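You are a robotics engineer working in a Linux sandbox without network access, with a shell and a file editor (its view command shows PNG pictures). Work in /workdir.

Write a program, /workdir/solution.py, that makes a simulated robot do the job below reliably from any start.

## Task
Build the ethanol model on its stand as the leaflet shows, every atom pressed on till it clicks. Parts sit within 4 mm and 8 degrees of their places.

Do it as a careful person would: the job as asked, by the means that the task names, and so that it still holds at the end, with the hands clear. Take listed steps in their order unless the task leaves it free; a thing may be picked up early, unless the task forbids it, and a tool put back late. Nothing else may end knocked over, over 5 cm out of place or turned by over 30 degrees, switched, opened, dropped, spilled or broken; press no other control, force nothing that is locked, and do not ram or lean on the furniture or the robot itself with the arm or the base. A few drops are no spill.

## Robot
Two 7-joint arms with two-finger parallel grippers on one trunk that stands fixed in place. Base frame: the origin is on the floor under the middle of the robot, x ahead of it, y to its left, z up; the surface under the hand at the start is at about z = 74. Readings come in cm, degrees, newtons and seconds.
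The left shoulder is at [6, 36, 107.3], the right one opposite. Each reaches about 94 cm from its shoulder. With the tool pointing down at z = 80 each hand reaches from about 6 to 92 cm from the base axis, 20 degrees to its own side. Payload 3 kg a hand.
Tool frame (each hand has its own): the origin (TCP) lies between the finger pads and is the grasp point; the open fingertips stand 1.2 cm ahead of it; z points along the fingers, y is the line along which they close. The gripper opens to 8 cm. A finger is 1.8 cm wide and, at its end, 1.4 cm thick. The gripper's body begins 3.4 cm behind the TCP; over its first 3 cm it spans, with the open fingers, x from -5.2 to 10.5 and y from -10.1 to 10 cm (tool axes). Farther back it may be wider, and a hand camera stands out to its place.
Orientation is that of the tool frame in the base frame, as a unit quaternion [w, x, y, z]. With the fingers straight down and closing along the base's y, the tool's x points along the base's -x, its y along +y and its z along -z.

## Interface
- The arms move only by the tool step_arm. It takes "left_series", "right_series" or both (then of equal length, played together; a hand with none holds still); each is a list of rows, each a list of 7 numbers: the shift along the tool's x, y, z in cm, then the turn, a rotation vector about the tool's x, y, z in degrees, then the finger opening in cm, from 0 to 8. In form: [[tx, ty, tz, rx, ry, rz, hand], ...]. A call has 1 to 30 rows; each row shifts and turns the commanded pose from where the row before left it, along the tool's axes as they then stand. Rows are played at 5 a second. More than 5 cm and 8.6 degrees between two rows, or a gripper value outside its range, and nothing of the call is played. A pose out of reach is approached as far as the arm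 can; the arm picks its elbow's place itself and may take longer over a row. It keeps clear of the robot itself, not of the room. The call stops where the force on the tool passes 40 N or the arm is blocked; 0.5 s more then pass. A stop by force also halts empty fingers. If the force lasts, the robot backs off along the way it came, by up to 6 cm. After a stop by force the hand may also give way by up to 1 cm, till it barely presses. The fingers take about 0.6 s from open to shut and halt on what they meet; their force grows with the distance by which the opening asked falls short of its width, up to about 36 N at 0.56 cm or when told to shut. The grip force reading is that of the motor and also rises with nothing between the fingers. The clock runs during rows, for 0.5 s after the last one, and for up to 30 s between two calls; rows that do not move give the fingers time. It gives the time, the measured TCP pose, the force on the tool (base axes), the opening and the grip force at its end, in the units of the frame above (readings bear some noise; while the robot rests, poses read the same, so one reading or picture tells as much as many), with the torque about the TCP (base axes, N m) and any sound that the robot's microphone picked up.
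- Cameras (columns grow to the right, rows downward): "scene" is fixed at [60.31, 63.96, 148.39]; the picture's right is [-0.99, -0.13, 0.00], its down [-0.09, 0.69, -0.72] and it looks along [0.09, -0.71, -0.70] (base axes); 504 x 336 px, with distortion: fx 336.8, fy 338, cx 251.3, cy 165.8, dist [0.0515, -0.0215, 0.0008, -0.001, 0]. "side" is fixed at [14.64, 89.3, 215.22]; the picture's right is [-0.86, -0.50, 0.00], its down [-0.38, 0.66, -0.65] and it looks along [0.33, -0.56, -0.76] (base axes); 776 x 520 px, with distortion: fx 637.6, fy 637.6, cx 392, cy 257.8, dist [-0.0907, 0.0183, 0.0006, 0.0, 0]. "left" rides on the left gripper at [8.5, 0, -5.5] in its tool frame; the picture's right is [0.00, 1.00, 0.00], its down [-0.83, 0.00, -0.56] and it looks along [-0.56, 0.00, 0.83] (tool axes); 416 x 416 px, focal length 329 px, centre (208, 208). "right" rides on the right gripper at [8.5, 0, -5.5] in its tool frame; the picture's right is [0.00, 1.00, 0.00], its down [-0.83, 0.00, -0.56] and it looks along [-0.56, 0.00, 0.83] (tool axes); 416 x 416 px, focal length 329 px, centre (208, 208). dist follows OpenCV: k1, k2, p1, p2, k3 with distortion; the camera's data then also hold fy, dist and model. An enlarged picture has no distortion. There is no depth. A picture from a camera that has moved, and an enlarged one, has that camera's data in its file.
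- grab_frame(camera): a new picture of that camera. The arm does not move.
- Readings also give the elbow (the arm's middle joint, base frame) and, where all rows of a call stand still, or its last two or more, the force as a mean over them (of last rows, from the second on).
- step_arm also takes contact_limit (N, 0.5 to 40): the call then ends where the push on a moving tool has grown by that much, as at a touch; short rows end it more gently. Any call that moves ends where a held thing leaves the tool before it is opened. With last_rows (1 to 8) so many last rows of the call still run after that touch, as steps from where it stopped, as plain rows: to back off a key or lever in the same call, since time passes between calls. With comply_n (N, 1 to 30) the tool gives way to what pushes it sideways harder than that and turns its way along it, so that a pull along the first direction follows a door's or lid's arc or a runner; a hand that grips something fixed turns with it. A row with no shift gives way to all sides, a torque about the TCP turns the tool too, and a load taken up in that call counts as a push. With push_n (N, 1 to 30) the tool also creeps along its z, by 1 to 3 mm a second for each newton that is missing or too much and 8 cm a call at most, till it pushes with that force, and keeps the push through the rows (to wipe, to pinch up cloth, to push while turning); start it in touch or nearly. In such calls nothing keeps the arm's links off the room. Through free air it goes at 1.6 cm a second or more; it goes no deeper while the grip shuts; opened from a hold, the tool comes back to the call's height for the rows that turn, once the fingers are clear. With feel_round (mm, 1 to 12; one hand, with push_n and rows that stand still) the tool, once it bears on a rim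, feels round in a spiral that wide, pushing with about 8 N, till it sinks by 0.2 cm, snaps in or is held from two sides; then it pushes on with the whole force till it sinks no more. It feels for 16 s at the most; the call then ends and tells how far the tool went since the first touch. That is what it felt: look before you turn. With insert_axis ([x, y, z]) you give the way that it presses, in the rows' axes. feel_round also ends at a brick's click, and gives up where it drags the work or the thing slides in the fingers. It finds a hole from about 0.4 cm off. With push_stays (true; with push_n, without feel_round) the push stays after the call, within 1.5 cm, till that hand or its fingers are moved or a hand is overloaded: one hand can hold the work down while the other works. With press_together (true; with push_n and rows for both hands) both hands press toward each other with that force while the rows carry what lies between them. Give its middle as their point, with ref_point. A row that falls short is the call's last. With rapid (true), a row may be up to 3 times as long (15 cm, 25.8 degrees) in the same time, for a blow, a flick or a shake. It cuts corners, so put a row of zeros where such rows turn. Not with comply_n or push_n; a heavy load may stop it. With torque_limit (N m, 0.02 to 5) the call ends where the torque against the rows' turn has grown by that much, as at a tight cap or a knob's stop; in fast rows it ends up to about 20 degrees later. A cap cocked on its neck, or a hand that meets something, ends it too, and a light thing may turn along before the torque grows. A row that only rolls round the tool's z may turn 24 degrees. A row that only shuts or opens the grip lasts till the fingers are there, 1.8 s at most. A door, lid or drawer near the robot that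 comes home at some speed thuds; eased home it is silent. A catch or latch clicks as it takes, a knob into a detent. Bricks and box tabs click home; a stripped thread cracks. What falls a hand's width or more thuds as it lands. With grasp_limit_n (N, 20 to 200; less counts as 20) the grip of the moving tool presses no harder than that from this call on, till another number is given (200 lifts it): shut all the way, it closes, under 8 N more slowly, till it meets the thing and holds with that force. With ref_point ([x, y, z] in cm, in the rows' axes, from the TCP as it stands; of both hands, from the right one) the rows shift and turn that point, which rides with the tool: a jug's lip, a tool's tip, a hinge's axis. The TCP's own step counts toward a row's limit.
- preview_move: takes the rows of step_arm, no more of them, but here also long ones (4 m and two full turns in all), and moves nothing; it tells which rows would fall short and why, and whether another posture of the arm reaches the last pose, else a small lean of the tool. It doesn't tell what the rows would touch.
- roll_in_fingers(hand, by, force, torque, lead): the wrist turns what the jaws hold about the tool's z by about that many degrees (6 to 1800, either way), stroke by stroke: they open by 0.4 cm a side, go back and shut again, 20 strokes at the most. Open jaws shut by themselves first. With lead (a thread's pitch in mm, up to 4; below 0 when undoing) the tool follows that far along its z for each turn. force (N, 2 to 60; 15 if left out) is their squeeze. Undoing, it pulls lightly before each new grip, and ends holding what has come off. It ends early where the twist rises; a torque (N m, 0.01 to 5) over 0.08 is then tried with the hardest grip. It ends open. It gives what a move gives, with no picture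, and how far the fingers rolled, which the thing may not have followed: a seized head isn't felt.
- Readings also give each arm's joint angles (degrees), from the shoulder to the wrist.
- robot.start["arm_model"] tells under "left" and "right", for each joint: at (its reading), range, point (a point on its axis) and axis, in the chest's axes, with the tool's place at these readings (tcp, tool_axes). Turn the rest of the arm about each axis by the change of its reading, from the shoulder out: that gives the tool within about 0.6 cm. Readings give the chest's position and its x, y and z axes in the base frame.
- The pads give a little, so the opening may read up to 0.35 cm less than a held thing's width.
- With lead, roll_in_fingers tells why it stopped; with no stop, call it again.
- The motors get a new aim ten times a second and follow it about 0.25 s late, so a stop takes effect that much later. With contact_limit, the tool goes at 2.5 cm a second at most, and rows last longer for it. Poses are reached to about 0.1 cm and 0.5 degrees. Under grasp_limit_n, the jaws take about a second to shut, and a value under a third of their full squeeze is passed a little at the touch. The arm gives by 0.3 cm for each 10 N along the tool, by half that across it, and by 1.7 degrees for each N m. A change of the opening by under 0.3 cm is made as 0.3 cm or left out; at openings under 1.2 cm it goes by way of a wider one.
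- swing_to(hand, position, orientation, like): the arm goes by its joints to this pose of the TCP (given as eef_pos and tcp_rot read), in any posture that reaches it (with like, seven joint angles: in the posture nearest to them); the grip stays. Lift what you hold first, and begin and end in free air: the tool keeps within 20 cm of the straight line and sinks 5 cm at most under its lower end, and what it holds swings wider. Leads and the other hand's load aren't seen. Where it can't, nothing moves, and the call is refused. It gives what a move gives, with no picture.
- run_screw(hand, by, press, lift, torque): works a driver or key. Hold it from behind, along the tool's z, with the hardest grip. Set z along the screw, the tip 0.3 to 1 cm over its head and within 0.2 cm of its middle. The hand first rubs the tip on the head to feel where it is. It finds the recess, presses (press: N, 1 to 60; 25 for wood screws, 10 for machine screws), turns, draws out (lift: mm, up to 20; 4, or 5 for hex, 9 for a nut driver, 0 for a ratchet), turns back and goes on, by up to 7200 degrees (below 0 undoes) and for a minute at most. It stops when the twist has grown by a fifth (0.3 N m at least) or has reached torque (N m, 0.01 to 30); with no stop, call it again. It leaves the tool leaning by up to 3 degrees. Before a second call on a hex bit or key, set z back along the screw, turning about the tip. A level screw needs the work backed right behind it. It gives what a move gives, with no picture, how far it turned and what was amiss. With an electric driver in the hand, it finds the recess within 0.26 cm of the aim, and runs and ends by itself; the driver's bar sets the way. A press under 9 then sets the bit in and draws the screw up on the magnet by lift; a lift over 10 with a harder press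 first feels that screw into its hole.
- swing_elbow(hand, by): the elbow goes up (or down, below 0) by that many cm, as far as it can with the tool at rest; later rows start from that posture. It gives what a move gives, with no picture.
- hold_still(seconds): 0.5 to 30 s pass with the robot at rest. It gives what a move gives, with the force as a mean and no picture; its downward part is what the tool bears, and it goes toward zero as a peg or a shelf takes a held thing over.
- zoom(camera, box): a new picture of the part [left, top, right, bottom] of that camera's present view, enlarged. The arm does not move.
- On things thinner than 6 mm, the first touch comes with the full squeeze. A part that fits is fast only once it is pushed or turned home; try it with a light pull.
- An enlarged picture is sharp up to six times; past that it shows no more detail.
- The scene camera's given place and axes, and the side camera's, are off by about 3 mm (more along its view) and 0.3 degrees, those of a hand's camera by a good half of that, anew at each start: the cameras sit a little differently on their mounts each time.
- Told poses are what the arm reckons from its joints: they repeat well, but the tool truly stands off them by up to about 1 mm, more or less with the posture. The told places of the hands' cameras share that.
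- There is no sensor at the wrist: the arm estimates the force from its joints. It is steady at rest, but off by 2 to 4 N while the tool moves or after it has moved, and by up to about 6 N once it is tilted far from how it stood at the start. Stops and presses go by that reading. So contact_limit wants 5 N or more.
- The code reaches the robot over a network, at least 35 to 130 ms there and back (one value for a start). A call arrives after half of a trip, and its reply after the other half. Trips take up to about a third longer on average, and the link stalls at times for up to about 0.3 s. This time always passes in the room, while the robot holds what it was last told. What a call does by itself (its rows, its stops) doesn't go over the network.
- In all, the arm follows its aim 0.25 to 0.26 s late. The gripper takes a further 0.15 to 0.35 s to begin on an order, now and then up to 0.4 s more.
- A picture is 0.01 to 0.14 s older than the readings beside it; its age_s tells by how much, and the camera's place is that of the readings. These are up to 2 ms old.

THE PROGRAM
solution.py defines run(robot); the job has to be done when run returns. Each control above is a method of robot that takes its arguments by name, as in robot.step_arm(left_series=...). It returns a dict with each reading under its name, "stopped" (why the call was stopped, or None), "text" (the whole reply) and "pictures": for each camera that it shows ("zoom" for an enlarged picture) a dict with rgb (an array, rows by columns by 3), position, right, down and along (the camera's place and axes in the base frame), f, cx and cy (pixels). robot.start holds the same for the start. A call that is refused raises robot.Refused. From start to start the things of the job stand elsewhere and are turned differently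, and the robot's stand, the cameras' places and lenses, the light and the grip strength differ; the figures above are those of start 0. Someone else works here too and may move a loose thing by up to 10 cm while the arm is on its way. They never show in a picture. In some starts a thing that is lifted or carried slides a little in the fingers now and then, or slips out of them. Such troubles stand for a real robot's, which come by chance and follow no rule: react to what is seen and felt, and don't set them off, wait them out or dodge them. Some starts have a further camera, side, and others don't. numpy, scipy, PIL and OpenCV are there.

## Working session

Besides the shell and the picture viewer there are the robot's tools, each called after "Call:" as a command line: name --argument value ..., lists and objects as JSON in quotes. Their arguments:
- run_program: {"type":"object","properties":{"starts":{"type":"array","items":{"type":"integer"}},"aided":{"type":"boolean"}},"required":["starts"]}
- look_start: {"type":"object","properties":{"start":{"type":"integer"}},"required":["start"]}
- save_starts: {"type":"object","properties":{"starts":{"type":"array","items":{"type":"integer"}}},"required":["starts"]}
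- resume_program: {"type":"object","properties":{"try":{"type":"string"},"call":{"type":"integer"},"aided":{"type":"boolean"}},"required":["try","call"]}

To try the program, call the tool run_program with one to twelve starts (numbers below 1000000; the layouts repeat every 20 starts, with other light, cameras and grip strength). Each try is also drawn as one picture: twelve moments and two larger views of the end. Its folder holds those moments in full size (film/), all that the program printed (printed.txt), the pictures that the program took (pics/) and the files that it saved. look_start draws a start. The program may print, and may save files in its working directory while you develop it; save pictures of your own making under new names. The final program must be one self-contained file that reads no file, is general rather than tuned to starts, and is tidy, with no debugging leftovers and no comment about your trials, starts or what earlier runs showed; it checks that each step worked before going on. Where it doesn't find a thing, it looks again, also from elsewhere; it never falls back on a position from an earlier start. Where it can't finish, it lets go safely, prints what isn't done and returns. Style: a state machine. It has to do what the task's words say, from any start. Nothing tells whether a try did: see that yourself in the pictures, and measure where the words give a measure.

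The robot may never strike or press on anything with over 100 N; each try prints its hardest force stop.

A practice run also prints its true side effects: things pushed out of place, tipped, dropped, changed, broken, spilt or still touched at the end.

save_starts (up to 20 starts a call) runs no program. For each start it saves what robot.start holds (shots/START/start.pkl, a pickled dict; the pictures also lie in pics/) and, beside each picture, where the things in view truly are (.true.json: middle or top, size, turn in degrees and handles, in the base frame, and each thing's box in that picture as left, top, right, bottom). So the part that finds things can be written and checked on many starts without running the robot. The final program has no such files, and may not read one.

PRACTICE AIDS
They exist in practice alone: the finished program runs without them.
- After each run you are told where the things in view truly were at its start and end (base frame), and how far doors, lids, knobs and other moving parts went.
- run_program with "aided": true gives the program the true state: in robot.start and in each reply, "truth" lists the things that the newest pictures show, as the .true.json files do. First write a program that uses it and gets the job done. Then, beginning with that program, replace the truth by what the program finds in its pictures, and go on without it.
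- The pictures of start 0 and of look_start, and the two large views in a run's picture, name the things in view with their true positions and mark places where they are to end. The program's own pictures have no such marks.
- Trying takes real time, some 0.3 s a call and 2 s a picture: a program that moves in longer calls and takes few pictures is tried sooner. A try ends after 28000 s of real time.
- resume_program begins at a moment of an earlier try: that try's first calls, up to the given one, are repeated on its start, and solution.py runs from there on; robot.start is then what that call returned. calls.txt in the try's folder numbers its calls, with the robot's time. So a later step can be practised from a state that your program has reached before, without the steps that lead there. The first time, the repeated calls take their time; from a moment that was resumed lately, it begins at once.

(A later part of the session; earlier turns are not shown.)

Call:
run_program --starts '[21,22,24,25,27,29,30,31,32,33,35,36]'

```text
start 21: the program ran to its end; ended at 606 s after 366 calls; force stops 0; side effects: none; picture: runs/020_start21/film.png
truly, at the start (base frame, cm): plain carbon atom middle [41.3, -45.4, 78.0], turned -68.0 degrees; pegged carbon atom middle [35.0, -59.3, 75.6], turned 51.0 degrees; oxygen atom middle [50.9, -46.0, 77.0], turned -68.0 degrees; hydrogen atom middle [52.3, 20.6, 76.4], turned -116.0 degrees; hydrogen atom middle [49.6, 15.0, 76.4], turned -116.0 degrees; hydrogen atom middle [46.9, 9.5, 76.4], turned -116.0 degrees; hydrogen atom middle [60.6, 16.6, 76.4], turned -116.0 degrees; hydrogen atom middle [57.9, 11.0, 76.4], turned -116.0 degrees; hydrogen atom middle [55.2, 5.4, 76.4], turned -116.0 degrees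; hydrogen atom board middle [53.8, 13.0, 75.2], turned -116.0 degrees; leaflet middle [77.2, -25.9, 87.3], turned -85.0 degrees; large atom board middle [47.9, -47.2, 75.5], turned -68.0 degrees; 20 g calibration weight middle [53.0, 40.0, 91.6], turned -90.0 degrees; weight tray middle [53.0, 42.0, 90.7], turned -90.0 degrees; 50 g calibration weight middle [53.0, 43.2, 92.0], turned -90.0 degrees; lab balance tare button middle [66.7, 39.0, 96.1], slid to -0.0 (shut 0.0, open 0.2)
truly, at the end (base frame, cm): plain carbon atom middle [49.0, -17.9, 86.0], turned -91.0 degrees; pegged carbon atom middle [49.0, -17.9, 91.0], turned -90.0 degrees; oxygen atom middle [49.0, -22.4, 94.5], turned -89.0 degrees; hydrogen atom middle [49.0, -24.0, 98.8], turned -170.0 degrees; hydrogen atom middle [52.2, -16.1, 94.1], turned 104.0 degrees; hydrogen atom middle [49.0, -14.3, 84.8], turned 173.0 degrees; hydrogen atom middle [45.8, -16.1, 94.1], turned -120.0 degrees; hydrogen atom middle [45.8, -19.7, 84.8], turned -61.0 degrees; hydrogen atom middle [52.1, -19.8, 84.8], turned 63.0 degrees; safety spectacles middle [35.3, 45.9, 92.4], turned -100.0 degrees; 20 g calibration weight middle [53.0, 40.0, 91.6], turned -90.0 degrees; 50 g calibration weight middle [53.0, 43.2, 92.0], turned -90.0 degrees; weight tray middle [53.0, 42.0, 90.7], turned -90.0 degrees
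truly, parts that move: lab balance tare button slides from 0 (shut) to 2 (open) mm: -0 at the start, -0 to -0 on the way, -0 at the end; lab balance side door slides from 0 (shut) to 108 (open) mm: 0 at the start, 0 to 0 on the way, 0 at the end
The ethanol model is built.
real 1101

start 22: the program ran to its end; ended at 645 s after 391 calls; force stops 0; side effects: none; picture: runs/020_start22/film.png
truly, at the start (base frame, cm): plain carbon atom middle [35.9, -29.5, 78.0], turned -86.0 degrees; pegged carbon atom middle [61.0, -22.1, 75.6], turned 90.0 degrees; oxygen atom middle [44.9, -33.0, 77.0], turned -85.0 degrees; hydrogen atom middle [42.3, 26.1, 76.4], turned -80.0 degrees; hydrogen atom middle [43.3, 19.9, 76.4], turned -80.0 degrees; hydrogen atom middle [44.4, 13.8, 76.4], turned -80.0 degrees; hydrogen atom middle [51.3, 27.6, 76.4], turned -80.0 degrees; hydrogen atom middle [52.4, 21.5, 76.4], turned -80.0 degrees; hydrogen atom middle [53.5, 15.4, 76.4], turned -80.0 degrees; hydrogen atom board middle [47.9, 20.8, 75.2], turned -80.0 degrees; large atom board middle [41.7, -33.2, 75.5], turned -86.0 degrees; 20 g calibration weight middle [58.0, 50.0, 91.6], turned -90.0 degrees; leaflet middle [82.7, 4.6, 87.3], turned -75.0 degrees; weight tray middle [58.0, 52.0, 90.7], turned -90.0 degrees; 50 g calibration weight middle [58.0, 53.2, 92.0], turned -90.0 degrees; lab balance side door middle [83.5, 44.8, 109.2], slid to 0.0 (shut 0.0, open 10.8)
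truly, at the end (base frame, cm): plain carbon atom middle [54.0, -7.9, 86.0], turned -90.0 degrees; pegged carbon atom middle [54.0, -7.9, 91.0], turned -91.0 degrees; oxygen atom middle [53.9, -12.4, 94.5], turned -89.0 degrees; hydrogen atom middle [53.9, -14.0, 98.8], turned -172.0 degrees; hydrogen atom middle [57.2, -6.1, 94.1], turned 115.0 degrees; hydrogen atom middle [54.0, -4.3, 84.8], turned 180.0 degrees; hydrogen atom middle [50.9, -6.1, 94.1], turned -121.0 degrees; hydrogen atom middle [50.8, -9.7, 84.8], turned -57.0 degrees; hydrogen atom middle [57.2, -9.7, 84.8], turned 60.0 degrees; safety spectacles middle [40.3, 55.9, 92.4], turned -100.0 degrees
truly, parts that move: lab balance side door slides from 0 (shut) to 108 (open) mm: 0 at the start, 0 to 0 on the way, 0 at the end
The ethanol model is built.
real 1163

start 24: the program ran to its end; ended at 755 s after 438 calls; force stops 0; side effects: none; picture: runs/020_start24/film.png
truly, at the start (base frame, cm): plain carbon atom middle [53.2, -27.8, 78.0], turned -87.0 degrees; pegged carbon atom middle [47.7, -45.6, 75.6], turned -88.0 degrees; oxygen atom middle [62.1, -31.5, 77.0], turned -87.0 degrees; hydrogen atom middle [47.4, 21.0, 76.4], turned -82.0 degrees; hydrogen atom middle [48.3, 14.8, 76.4], turned -82.0 degrees; hydrogen atom middle [49.1, 8.7, 76.4], turned -82.0 degrees; hydrogen atom middle [56.5, 22.3, 76.4], turned -82.0 degrees; hydrogen atom middle [57.4, 16.1, 76.4], turned -82.0 degrees; hydrogen atom middle [58.2, 10.0, 76.4], turned -82.0 degrees; lab balance side door middle [83.5, 44.8, 109.2], slid to 0.0 (shut 0.0, open 10.8); lab balance tare button middle [71.7, 49.0, 96.1], slid to -0.0 (shut 0.0, open 0.2); 20 g calibration weight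 middle [58.0, 50.0, 91.6], turned -90.0 degrees; weight tray middle [58.0, 52.0, 90.7], turned -90.0 degrees; 50 g calibration weight middle [58.0, 53.2, 92.0], turned -90.0 degrees; hydrogen atom board middle [52.9, 15.5, 75.2], turned -82.0 degrees; large atom board middle [58.9, -31.7, 75.5], turned -87.0 degrees
truly, at the end (base frame, cm): plain carbon atom middle [54.0, -7.9, 86.0], turned -90.0 degrees; pegged carbon atom middle [54.0, -7.9, 91.0], turned -90.0 degrees; oxygen atom middle [54.0, -12.4, 94.5], turned -86.0 degrees; hydrogen atom middle [50.8, -6.1, 94.1], turned -119.0 degrees; hydrogen atom middle [50.8, -9.7, 84.8], turned -83.0 degrees; hydrogen atom middle [57.2, -9.7, 84.8], turned 60.0 degrees; hydrogen atom middle [54.0, -14.0, 98.8], turned -131.0 degrees; hydrogen atom middle [57.1, -6.1, 94.1], turned 117.0 degrees; hydrogen atom middle [54.0, -4.3, 84.8], turned 180.0 degrees; safety spectacles middle [40.3, 55.9, 92.4], turned -100.0 degrees
truly, parts that move: lab balance side door slides from 0 (shut) to 108 (open) mm: 0 at the start, 0 to 0 on the way, 0 at the end; lab balance tare button slides from 0 (shut) to 2 (open) mm: -0 at the start, -0 to -0 on the way, -0 at the end
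Step 9: the atom cannot be pressed on as it now sits in the fingers.
The ethanol model is built.
real 1280

start 25: the program ran to its end; ended at 587 s after 359 calls; force stops 0; side effects: none; picture: runs/020_start25/film.png
truly, at the start (base frame, cm): plain carbon atom middle [40.3, -31.0, 78.0], turned -70.0 degrees; pegged carbon atom middle [32.5, -37.2, 75.6], turned -122.0 degrees; oxygen atom middle [49.9, -32.0, 77.0], turned -70.0 degrees; hydrogen atom middle [32.0, 11.7, 76.4], turned -56.0 degrees; hydrogen atom middle [35.4, 6.6, 76.4], turned -56.0 degrees; hydrogen atom middle [38.9, 1.4, 76.4], turned -56.0 degrees; hydrogen atom middle [39.6, 16.8, 76.4], turned -56.0 degrees; hydrogen atom middle [43.1, 11.7, 76.4], turned -56.0 degrees; hydrogen atom middle [46.5, 6.5, 76.4], turned -56.0 degrees; large atom board middle [46.9, -33.1, 75.5], turned -70.0 degrees; leaflet middle [71.0, 2.3, 87.3], turned -81.0 degrees; hydrogen atom board middle [39.3, 9.2, 75.2], turned -56.0 degrees
truly, at the end (base frame, cm): plain carbon atom middle [44.0, -7.9, 86.0], turned 150.0 degrees; pegged carbon atom middle [44.0, -7.9, 91.0], turned -91.0 degrees; oxygen atom middle [44.0, -12.4, 94.5], turned -90.0 degrees; hydrogen atom middle [40.9, -6.1, 94.1], turned -117.0 degrees; hydrogen atom middle [40.8, -9.7, 84.8], turned -53.0 degrees; hydrogen atom middle [47.2, -9.7, 84.8], turned 63.0 degrees; hydrogen atom middle [43.9, -14.0, 98.8], turned -138.0 degrees; hydrogen atom middle [47.2, -6.1, 94.1], turned 98.0 degrees; hydrogen atom middle [44.0, -4.3, 84.8], turned 173.0 degrees
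The ethanol model is built.
real 1077

start 27: the program ran to its end; ended at 639 s after 402 calls; force stops 0; side effects: none; picture: runs/020_start27/film.png
truly, at the start (base frame, cm): plain carbon atom middle [52.8, -36.5, 78.0], turned -92.0 degrees; pegged carbon atom middle [47.5, -23.8, 75.6], turned 167.0 degrees; oxygen atom middle [61.4, -41.0, 77.0], turned -92.0 degrees; hydrogen atom middle [46.1, 11.5, 76.4], turned -62.0 degrees; hydrogen atom middle [49.0, 6.0, 76.4], turned -62.0 degrees; hydrogen atom middle [51.9, 0.5, 76.4], turned -62.0 degrees; hydrogen atom middle [54.2, 15.8, 76.4], turned -62.0 degrees; hydrogen atom middle [57.1, 10.3, 76.4], turned -62.0 degrees; hydrogen atom middle [60.0, 4.8, 76.4], turned -62.0 degrees; large atom board middle [58.2, -40.9, 75.5], turned -92.0 degrees; hydrogen atom board middle [53.1, 8.2, 75.2], turned -62.0 degrees
truly, at the end (base frame, cm): plain carbon atom middle [49.0, -12.9, 86.0], turned -91.0 degrees; pegged carbon atom middle [49.0, -12.9, 91.0], turned -90.0 degrees; oxygen atom middle [49.0, -17.4, 94.5], turned -89.0 degrees; hydrogen atom middle [45.8, -11.1, 94.1], turned -116.0 degrees; hydrogen atom middle [49.0, -9.2, 84.8], turned 172.0 degrees; hydrogen atom middle [52.1, -14.8, 84.8], turned 62.0 degrees; hydrogen atom middle [49.0, -19.0, 98.8], turned -159.0 degrees; hydrogen atom middle [52.2, -11.1, 94.1], turned 117.0 degrees; hydrogen atom middle [45.8, -14.7, 84.8], turned -58.0 degrees; safety spectacles middle [35.2, 50.9, 92.4], turned -100.0 degrees; 20 g calibration weight middle [53.0, 45.0, 91.6], turned -90.0 degrees
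truly, parts that move: lab balance tare button slides from 0 (shut) to 2 (open) mm: -0 at the start, -0 to -0 on the way, -0 at the end; lab balance side door slides from 0 (shut) to 108 (open) mm: 0 at the start, 0 to 0 on the way, 0 at the end
The ethanol model is built.
real 1157

start 29: the program ran to its end; ended at 614 s after 344 calls; force stops 0; side effects: none; picture: runs/020_start29/film.png
truly, at the start (base frame, cm): plain carbon atom middle [52.7, -35.9, 78.0], turned -112.0 degrees; pegged carbon atom middle [52.7, -22.2, 75.6], turned -17.0 degrees; oxygen atom middle [59.1, -43.1, 77.0], turned -112.0 degrees; hydrogen atom middle [46.2, 20.5, 76.4], turned -68.0 degrees; hydrogen atom middle [48.4, 14.7, 76.4], turned -68.0 degrees; hydrogen atom middle [50.7, 9.0, 76.4], turned -68.0 degrees; hydrogen atom middle [54.7, 23.9, 76.4], turned -68.0 degrees; hydrogen atom middle [57.0, 18.1, 76.4], turned -68.0 degrees; hydrogen atom middle [59.3, 12.3, 76.4], turned -68.0 degrees; hydrogen atom board middle [52.8, 16.4, 75.2], turned -68.0 degrees; large atom board middle [56.2, -41.9, 75.5], turned -112.0 degrees; lab balance tare button middle [66.7, 44.0, 96.1], slid to -0.0 (shut 0.0, open 0.2); 20 g calibration weight middle [53.0, 45.0, 91.6], turned -90.0 degrees; lab balance side door middle [78.5, 39.8, 109.2], slid to 0.0 (shut 0.0, open 10.8); leaflet middle [82.8, -11.5, 87.3], turned -99.0 degrees; weight tray middle [53.0, 47.0, 90.7], turned -90.0 degrees
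truly, at the end (base frame, cm): plain carbon atom middle [49.0, -12.9, 86.0], turned -91.0 degrees; pegged carbon atom middle [49.0, -12.9, 91.0], turned -90.0 degrees; oxygen atom middle [49.0, -17.4, 94.5], turned -91.0 degrees; hydrogen atom middle [45.8, -11.1, 94.1], turned -117.0 degrees; hydrogen atom middle [45.8, -14.7, 84.8], turned -57.0 degrees; hydrogen atom middle [52.1, -14.8, 84.8], turned 59.0 degrees; hydrogen atom middle [48.9, -19.0, 98.8], turned -150.0 degrees; hydrogen atom middle [52.2, -11.1, 94.1], turned 116.0 degrees; hydrogen atom middle [49.1, -9.3, 84.8], turned 176.0 degrees; safety spectacles middle [35.3, 50.9, 92.4], turned -100.0 degrees; 20 g calibration weight middle [53.0, 45.0, 91.6], turned -90.0 degrees
truly, parts that move: lab balance tare button slides from 0 (shut) to 2 (open) mm: -0 at the start, -0 to -0 on the way, -0 at the end; lab balance side door slides from 0 (shut) to 108 (open) mm: 0 at the start, 0 to 0 on the way, 0 at the end
The ethanol model is built.
real 1069

start 30: the program ran to its end; ended at 649 s after 377 calls; force stops 0; side effects: none; picture: runs/020_start30/film.png
truly, at the start (base frame, cm): plain carbon atom middle [53.5, -31.7, 78.0], turned -95.0 degrees; pegged carbon atom middle [43.8, -19.4, 75.6], turned -95.0 degrees; oxygen atom middle [61.8, -36.6, 77.0], turned -94.0 degrees; hydrogen atom middle [39.9, 20.4, 76.4], turned -128.0 degrees; hydrogen atom middle [36.0, 15.5, 76.4], turned -128.0 degrees; hydrogen atom middle [32.2, 10.6, 76.4], turned -128.0 degrees; hydrogen atom middle [47.1, 14.7, 76.4], turned -128.0 degrees; hydrogen atom middle [43.3, 9.8, 76.4], turned -128.0 degrees; hydrogen atom middle [39.5, 4.9, 76.4], turned -128.0 degrees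; lab balance tare button middle [66.7, 49.0, 96.1], slid to -0.0 (shut 0.0, open 0.2); 20 g calibration weight middle [53.0, 50.0, 91.6], turned -90.0 degrees; lab balance side door middle [78.5, 44.8, 109.2], slid to 0.0 (shut 0.0, open 10.8); large atom board middle [58.6, -36.3, 75.5], turned -95.0 degrees; hydrogen atom board middle [39.7, 12.6, 75.2], turned -128.0 degrees; weight tray middle [53.0, 52.0, 90.7], turned -90.0 degrees; 50 g calibration weight middle [53.0, 53.2, 92.0], turned -90.0 degrees
truly, at the end (base frame, cm): plain carbon atom middle [49.0, -7.9, 86.0], turned 150.0 degrees; pegged carbon atom middle [49.0, -7.9, 91.0], turned -91.0 degrees; oxygen atom middle [49.0, -12.4, 94.5], turned -90.0 degrees; hydrogen atom middle [48.9, -14.0, 98.8], turned -150.0 degrees; hydrogen atom middle [45.9, -6.1, 94.1], turned -120.0 degrees; hydrogen atom middle [52.2, -6.1, 94.1], turned 116.0 degrees; hydrogen atom middle [45.8, -9.7, 84.8], turned -82.0 degrees; hydrogen atom middle [49.0, -4.3, 84.8], turned 177.0 degrees; hydrogen atom middle [52.2, -9.7, 84.8], turned 63.0 degrees; safety spectacles middle [35.3, 55.9, 92.4], turned -100.0 degrees
truly, parts that move: lab balance tare button slides from 0 (shut) to 2 (open) mm: -0 at the start, -0 to -0 on the way, -0 at the end; lab balance side door slides from 0 (shut) to 108 (open) mm: 0 at the start, 0 to 0 on the way, 0 at the end
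Step 5: the pegged carbon is no longer where it was.
The ethanol model is built.
real 1135

start 31: the program ran to its end; ended at 655 s after 396 calls; force stops 0; side effects: none; picture: runs/020_start31/film.png
truly, at the start (base frame, cm): plain carbon atom middle [51.5, -31.8, 78.0], turned -113.0 degrees; pegged carbon atom middle [45.5, -14.4, 75.6], turned -109.0 degrees; oxygen atom middle [57.8, -39.1, 77.0], turned -113.0 degrees; hydrogen atom middle [55.0, 26.2, 76.4], turned -89.0 degrees; hydrogen atom middle [55.1, 20.0, 76.4], turned -89.0 degrees; hydrogen atom middle [55.2, 13.8, 76.4], turned -89.0 degrees; hydrogen atom middle [64.2, 26.4, 76.4], turned -89.0 degrees; hydrogen atom middle [64.3, 20.2, 76.4], turned -89.0 degrees; hydrogen atom middle [64.4, 14.0, 76.4], turned -89.0 degrees; hydrogen atom board middle [59.8, 20.1, 75.2], turned -89.0 degrees; 20 g calibration weight middle [58.0, 50.0, 91.6], turned -90.0 degrees; large atom board middle [54.9, -37.8, 75.5], turned -113.0 degrees; lab balance tare button middle [71.7, 49.0, 96.1], slid to -0.0 (shut 0.0, open 0.2); weight tray middle [58.0, 52.0, 90.7], turned -90.0 degrees; 50 g calibration weight middle [58.0, 53.2, 92.0], turned -90.0 degrees; lab balance side door middle [83.5, 44.8, 109.2], slid to 0.0 (shut 0.0, open 10.8)
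truly, at the end (base frame, cm): plain carbon atom middle [54.0, -7.9, 86.0], turned 150.0 degrees; pegged carbon atom middle [54.0, -7.9, 91.0], turned -90.0 degrees; oxygen atom middle [54.0, -12.4, 94.5], turned -89.0 degrees; hydrogen atom middle [50.8, -6.1, 94.1], turned -119.0 degrees; hydrogen atom middle [50.8, -9.7, 84.8], turned -57.0 degrees; hydrogen atom middle [57.2, -9.7, 84.8], turned 60.0 degrees; hydrogen atom middle [54.0, -14.0, 98.8], turned -50.0 degrees; hydrogen atom middle [57.2, -6.1, 94.1], turned 116.0 degrees; hydrogen atom middle [54.0, -4.3, 84.8], turned 180.0 degrees; safety spectacles middle [40.3, 55.9, 92.4], turned -100.0 degrees
truly, parts that move: lab balance tare button slides from 0 (shut) to 2 (open) mm: -0 at the start, -0 to -0 on the way, -0 at the end; lab balance side door slides from 0 (shut) to 108 (open) mm: 0 at the start, 0 to 0 on the way, 0 at the end
The ethanol model is built.
real 1126

start 32: the program ran to its end; ended at 561 s after 348 calls; force stops 0; side effects: none; picture: runs/020_start32/film.png
truly, at the start (base frame, cm): plain carbon atom middle [52.9, -25.4, 78.0], turned -100.0 degrees; pegged carbon atom middle [37.3, -20.5, 75.6], turned -10.0 degrees; oxygen atom middle [60.7, -31.1, 77.0], turned -100.0 degrees; hydrogen atom middle [47.2, 30.2, 76.4], turned -96.0 degrees; hydrogen atom middle [46.6, 24.0, 76.4], turned -96.0 degrees; hydrogen atom middle [46.0, 17.8, 76.4], turned -96.0 degrees; hydrogen atom middle [56.4, 29.2, 76.4], turned -96.0 degrees; hydrogen atom middle [55.7, 23.1, 76.4], turned -96.0 degrees; hydrogen atom middle [55.1, 16.9, 76.4], turned -96.0 degrees; 20 g calibration weight middle [53.0, 50.0, 91.6], turned -90.0 degrees; lab balance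 side door middle [78.5, 44.9, 109.2], slid to 0.0 (shut 0.0, open 10.8); weight tray middle [53.0, 52.0, 90.7], turned -90.0 degrees; 50 g calibration weight middle [53.0, 53.2, 92.0], turned -90.0 degrees; 100 g calibration weight middle [53.0, 57.2, 92.3], turned -90.0 degrees; hydrogen atom board middle [51.2, 23.5, 75.2], turned -96.0 degrees; balance pan middle [78.7, 55.0, 99.3], turned -90.0 degrees
truly, at the end (base frame, cm): plain carbon atom middle [49.0, -7.9, 86.0], turned 150.0 degrees; pegged carbon atom middle [49.0, -7.9, 91.0], turned -90.0 degrees; oxygen atom middle [49.0, -12.4, 94.5], turned -91.0 degrees; hydrogen atom middle [49.0, -14.0, 98.8], turned -124.0 degrees; hydrogen atom middle [52.2, -6.1, 94.1], turned 117.0 degrees; hydrogen atom middle [49.0, -4.2, 84.8], turned 177.0 degrees; hydrogen atom middle [45.8, -6.1, 94.1], turned -108.0 degrees; hydrogen atom middle [45.8, -9.7, 84.8], turned -57.0 degrees; hydrogen atom middle [52.2, -9.7, 84.8], turned 60.0 degrees; safety spectacles middle [35.2, 55.9, 92.4], turned -100.0 degrees
truly, parts that move: lab balance side door slides from 0 (shut) to 108 (open) mm: 0 at the start, 0 to 0 on the way, 0 at the end; dishes drawer slides from 0 (shut) to 380 (open) mm: 0 at the start, 0 to 0 on the way, 0 at the end
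The ethanol model is built.
real 1048

start 33: the program ran to its end; ended at 578 s after 359 calls; force stops 0; side effects: none; picture: runs/020_start33/film.png
truly, at the start (base frame, cm): plain carbon atom middle [40.1, -41.9, 78.0], turned -60.0 degrees; pegged carbon atom middle [32.2, -25.3, 75.6], turned -14.0 degrees; oxygen atom middle [49.8, -41.1, 77.0], turned -60.0 degrees; hydrogen atom middle [44.1, 17.2, 76.4], turned -108.0 degrees; hydrogen atom middle [42.1, 11.3, 76.4], turned -108.0 degrees; hydrogen atom middle [40.2, 5.4, 76.4], turned -108.0 degrees; hydrogen atom middle [52.8, 14.3, 76.4], turned -108.0 degrees; hydrogen atom middle [50.9, 8.5, 76.4], turned -108.0 degrees; hydrogen atom middle [48.9, 2.6, 76.4], turned -108.0 degrees; lab balance side door middle [73.5, 34.8, 109.2], slid to 0.0 (shut 0.0, open 10.8); lab balance tare button middle [61.7, 39.0, 96.1], slid to -0.0 (shut 0.0, open 0.2); lab balance middle [71.0, 45.0, 105.5], turned -90.0 degrees; 20 g calibration weight middle [48.0, 40.0, 91.6], turned -90.0 degrees; hydrogen atom board middle [46.6, 9.9, 75.2], turned -108.0 degrees; weight tray middle [48.0, 42.0, 90.7], turned -90.0 degrees; 50 g calibration weight middle [48.0, 43.2, 92.0], turned -90.0 degrees
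truly, at the end (base frame, cm): plain carbon atom middle [44.0, -17.9, 86.0], turned -90.0 degrees; pegged carbon atom middle [44.0, -17.9, 91.0], turned -90.0 degrees; oxygen atom middle [44.0, -22.4, 94.5], turned -91.0 degrees; hydrogen atom middle [44.0, -24.0, 98.8], turned -169.0 degrees; hydrogen atom middle [47.2, -16.1, 94.1], turned 91.0 degrees; hydrogen atom middle [44.0, -14.3, 84.8], turned 170.0 degrees; hydrogen atom middle [40.8, -16.1, 94.1], turned -116.0 degrees; hydrogen atom middle [40.8, -19.7, 84.8], turned -59.0 degrees; hydrogen atom middle [47.2, -19.7, 84.8], turned 71.0 degrees; safety spectacles middle [30.3, 45.9, 92.4], turned -100.0 degrees; 20 g calibration weight middle [48.0, 40.0, 91.6], turned -90.0 degrees; 50 g calibration weight middle [48.0, 43.2, 92.0], turned -90.0 degrees; weight tray middle [48.0, 42.0, 90.7], turned -90.0 degrees
truly, parts that move: lab balance side door slides from 0 (shut) to 108 (open) mm: 0 at the start, 0 to 0 on the way, 0 at the end; lab balance tare button slides from 0 (shut) to 2 (open) mm: -0 at the start, -0 to -0 on the way, -0 at the end
The ethanol model is built.
real 1071

start 35: the program ran to its end; ended at 1141 s after 649 calls; force stops 0; side effects: none; picture: runs/020_start35/film.png
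truly, at the start (base frame, cm): plain carbon atom middle [36.6, -31.0, 78.0], turned -104.0 degrees; pegged carbon atom middle [36.4, -15.4, 75.6], turned -34.0 degrees; oxygen atom middle [44.0, -37.2, 77.0], turned -104.0 degrees; hydrogen atom middle [45.5, 21.3, 76.4], turned -62.0 degrees; hydrogen atom middle [48.4, 15.8, 76.4], turned -62.0 degrees; hydrogen atom middle [51.3, 10.3, 76.4], turned -62.0 degrees; hydrogen atom middle [53.6, 25.6, 76.4], turned -62.0 degrees; hydrogen atom middle [56.5, 20.1, 76.4], turned -62.0 degrees; hydrogen atom middle [59.4, 14.6, 76.4], turned -62.0 degrees; hydrogen atom board middle [52.5, 18.0, 75.2], turned -62.0 degrees; lab balance tare button middle [61.6, 49.0, 96.1], slid to -0.0 (shut 0.0, open 0.2); lab balance side door middle [73.5, 44.9, 109.2], slid to 0.0 (shut 0.0, open 10.8); 20 g calibration weight middle [48.0, 50.0, 91.6], turned -90.0 degrees; large atom board middle [40.9, -36.4, 75.5], turned -104.0 degrees; weight tray middle [48.0, 52.0, 90.7], turned -90.0 degrees; 50 g calibration weight middle [48.0, 53.2, 92.0], turned -90.0 degrees
truly, at the end (base frame, cm): plain carbon atom middle [44.0, -7.9, 86.0], turned 150.0 degrees; pegged carbon atom middle [44.0, -7.9, 91.0], turned -90.0 degrees; oxygen atom middle [54.5, -23.5, 75.5], turned -163.0 degrees; hydrogen atom middle [45.4, 21.5, 76.4], turned -63.0 degrees; hydrogen atom middle [44.0, -4.2, 84.8], turned 176.0 degrees; hydrogen atom middle [47.2, -9.7, 84.8], turned 63.0 degrees; hydrogen atom middle [53.6, 25.8, 76.4], turned -62.0 degrees; hydrogen atom middle [56.4, 20.3, 76.4], turned -62.0 degrees; hydrogen atom middle [40.8, -9.7, 84.8], turned -53.0 degrees; safety spectacles middle [30.2, 55.9, 92.4], turned -100.0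 degrees; 20 g calibration weight middle [48.0, 50.0, 91.6], turned -90.0 degrees
truly, parts that move: lab balance tare button slides from 0 (shut) to 2 (open) mm: -0 at the start, -0 to -0 on the way, -0 at the end; lab balance side door slides from 0 (shut) to 108 (open) mm: 0 at the start, 0 to 0 on the way, 0 at the end
Step 6: the oxygen's holes cannot be looked at.
Step 6: the oxygen's holes cannot be looked at.
Step 6: the oxygen's holes cannot be looked at.
Step 6: the oxygen's holes cannot be looked at.
Step 6: the oxygen's holes cannot be looked at.
Step 6: the oxygen's holes cannot be looked at.
Step 6: the oxygen's holes cannot be looked at.
Step 6: the oxygen's holes cannot be looked at.
Step 6: the oxygen's holes cannot be looked at.
Step 6: the oxygen's holes cannot be looked at.
Step 6: the oxygen's holes cannot be looked at.
Step 6: the oxygen's holes cannot be looked at.
Not done: oxygen, hydrogen, hydrogen, hydrogen not pressed on.
real 1696

start 36: the program ran to its end; ended at 753 s after 432 calls; force stops 0; side effects: none; picture: runs/020_start36/film.png
truly, at the start (base frame, cm): plain carbon atom middle [32.4, -22.7, 78.0], turned -96.0 degrees; pegged carbon atom middle [56.5, -26.0, 75.6], turned -157.0 degrees; oxygen atom middle [40.6, -27.8, 77.0], turned -96.0 degrees; hydrogen atom middle [33.0, 14.5, 76.4], turned -53.0 degrees; hydrogen atom middle [36.7, 9.5, 76.4], turned -53.0 degrees; hydrogen atom middle [40.4, 4.6, 76.4], turned -53.0 degrees; hydrogen atom middle [40.3, 20.0, 76.4], turned -53.0 degrees; hydrogen atom middle [44.1, 15.0, 76.4], turned -53.0 degrees; hydrogen atom middle [47.8, 10.1, 76.4], turned -53.0 degrees; lab balance side door middle [78.5, 39.8, 109.2], slid to 0.0 (shut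 0.0, open 10.8); 20 g calibration weight middle [53.0, 45.0, 91.6], turned -90.0 degrees; weight tray middle [53.0, 47.0, 90.7], turned -90.0 degrees; 50 g calibration weight middle [53.0, 48.2, 92.0], turned -90.0 degrees; leaflet middle [74.6, -19.8, 87.3], turned -82.0 degrees; lab balance middle [76.0, 50.0, 105.5], turned -90.0 degrees; hydrogen atom board middle [40.4, 12.3, 75.2], turned -53.0 degrees
truly, at the end (base frame, cm): plain carbon atom middle [49.0, -12.9, 86.0], turned -90.0 degrees; pegged carbon atom middle [49.0, -12.9, 91.0], turned -90.0 degrees; oxygen atom middle [49.0, -17.4, 94.5], turned -89.0 degrees; hydrogen atom middle [45.8, -11.1, 94.1], turned -116.0 degrees; hydrogen atom middle [45.8, -14.7, 84.8], turned -83.0 degrees; hydrogen atom middle [52.1, -14.8, 84.8], turned 59.0 degrees; hydrogen atom middle [49.0, -19.0, 98.8], turned -154.0 degrees; hydrogen atom middle [52.2, -11.1, 94.1], turned 114.0 degrees; hydrogen atom middle [49.0, -9.3, 84.8], turned 176.0 degrees; safety spectacles middle [35.3, 50.9, 92.4], turned -100.0 degrees; 20 g calibration weight middle [53.0, 45.0, 91.6], turned -90.0 degrees
truly, parts that move: lab balance side door slides from 0 (shut) to 108 (open) mm: 0 at the start, 0 to 0 on the way, 0 at the end
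Step 9: the atom cannot be pressed on as it now sits in the fingers.
The ethanol model is built.
real 1295
```

```bash
cd /workdir; ls; wc -l src/*.py; ls runs | tail -20
```

```text
__pycache__
dev
mk.sh
pics
runs
shots
solution.py
src
src_015
start0
  101 src/a_base.py
   88 src/b_arm.py
  144 src/c_parts.py
  306 src/d_fit.py
  111 src/e_rig.py
   86 src/f_world.py
  147 src/g_survey.py
  244 src/h_plan.py
  436 src/i_job.py
 1663 total
015_start26
015_start28
015_start34
015_start37
016_start26
017_start26
018_start28
019_start20
020_start21
020_start22
020_start24
020_start25
020_start27
020_start29
020_start30
020_start31
020_start32
020_start33
020_start35
020_start36
```

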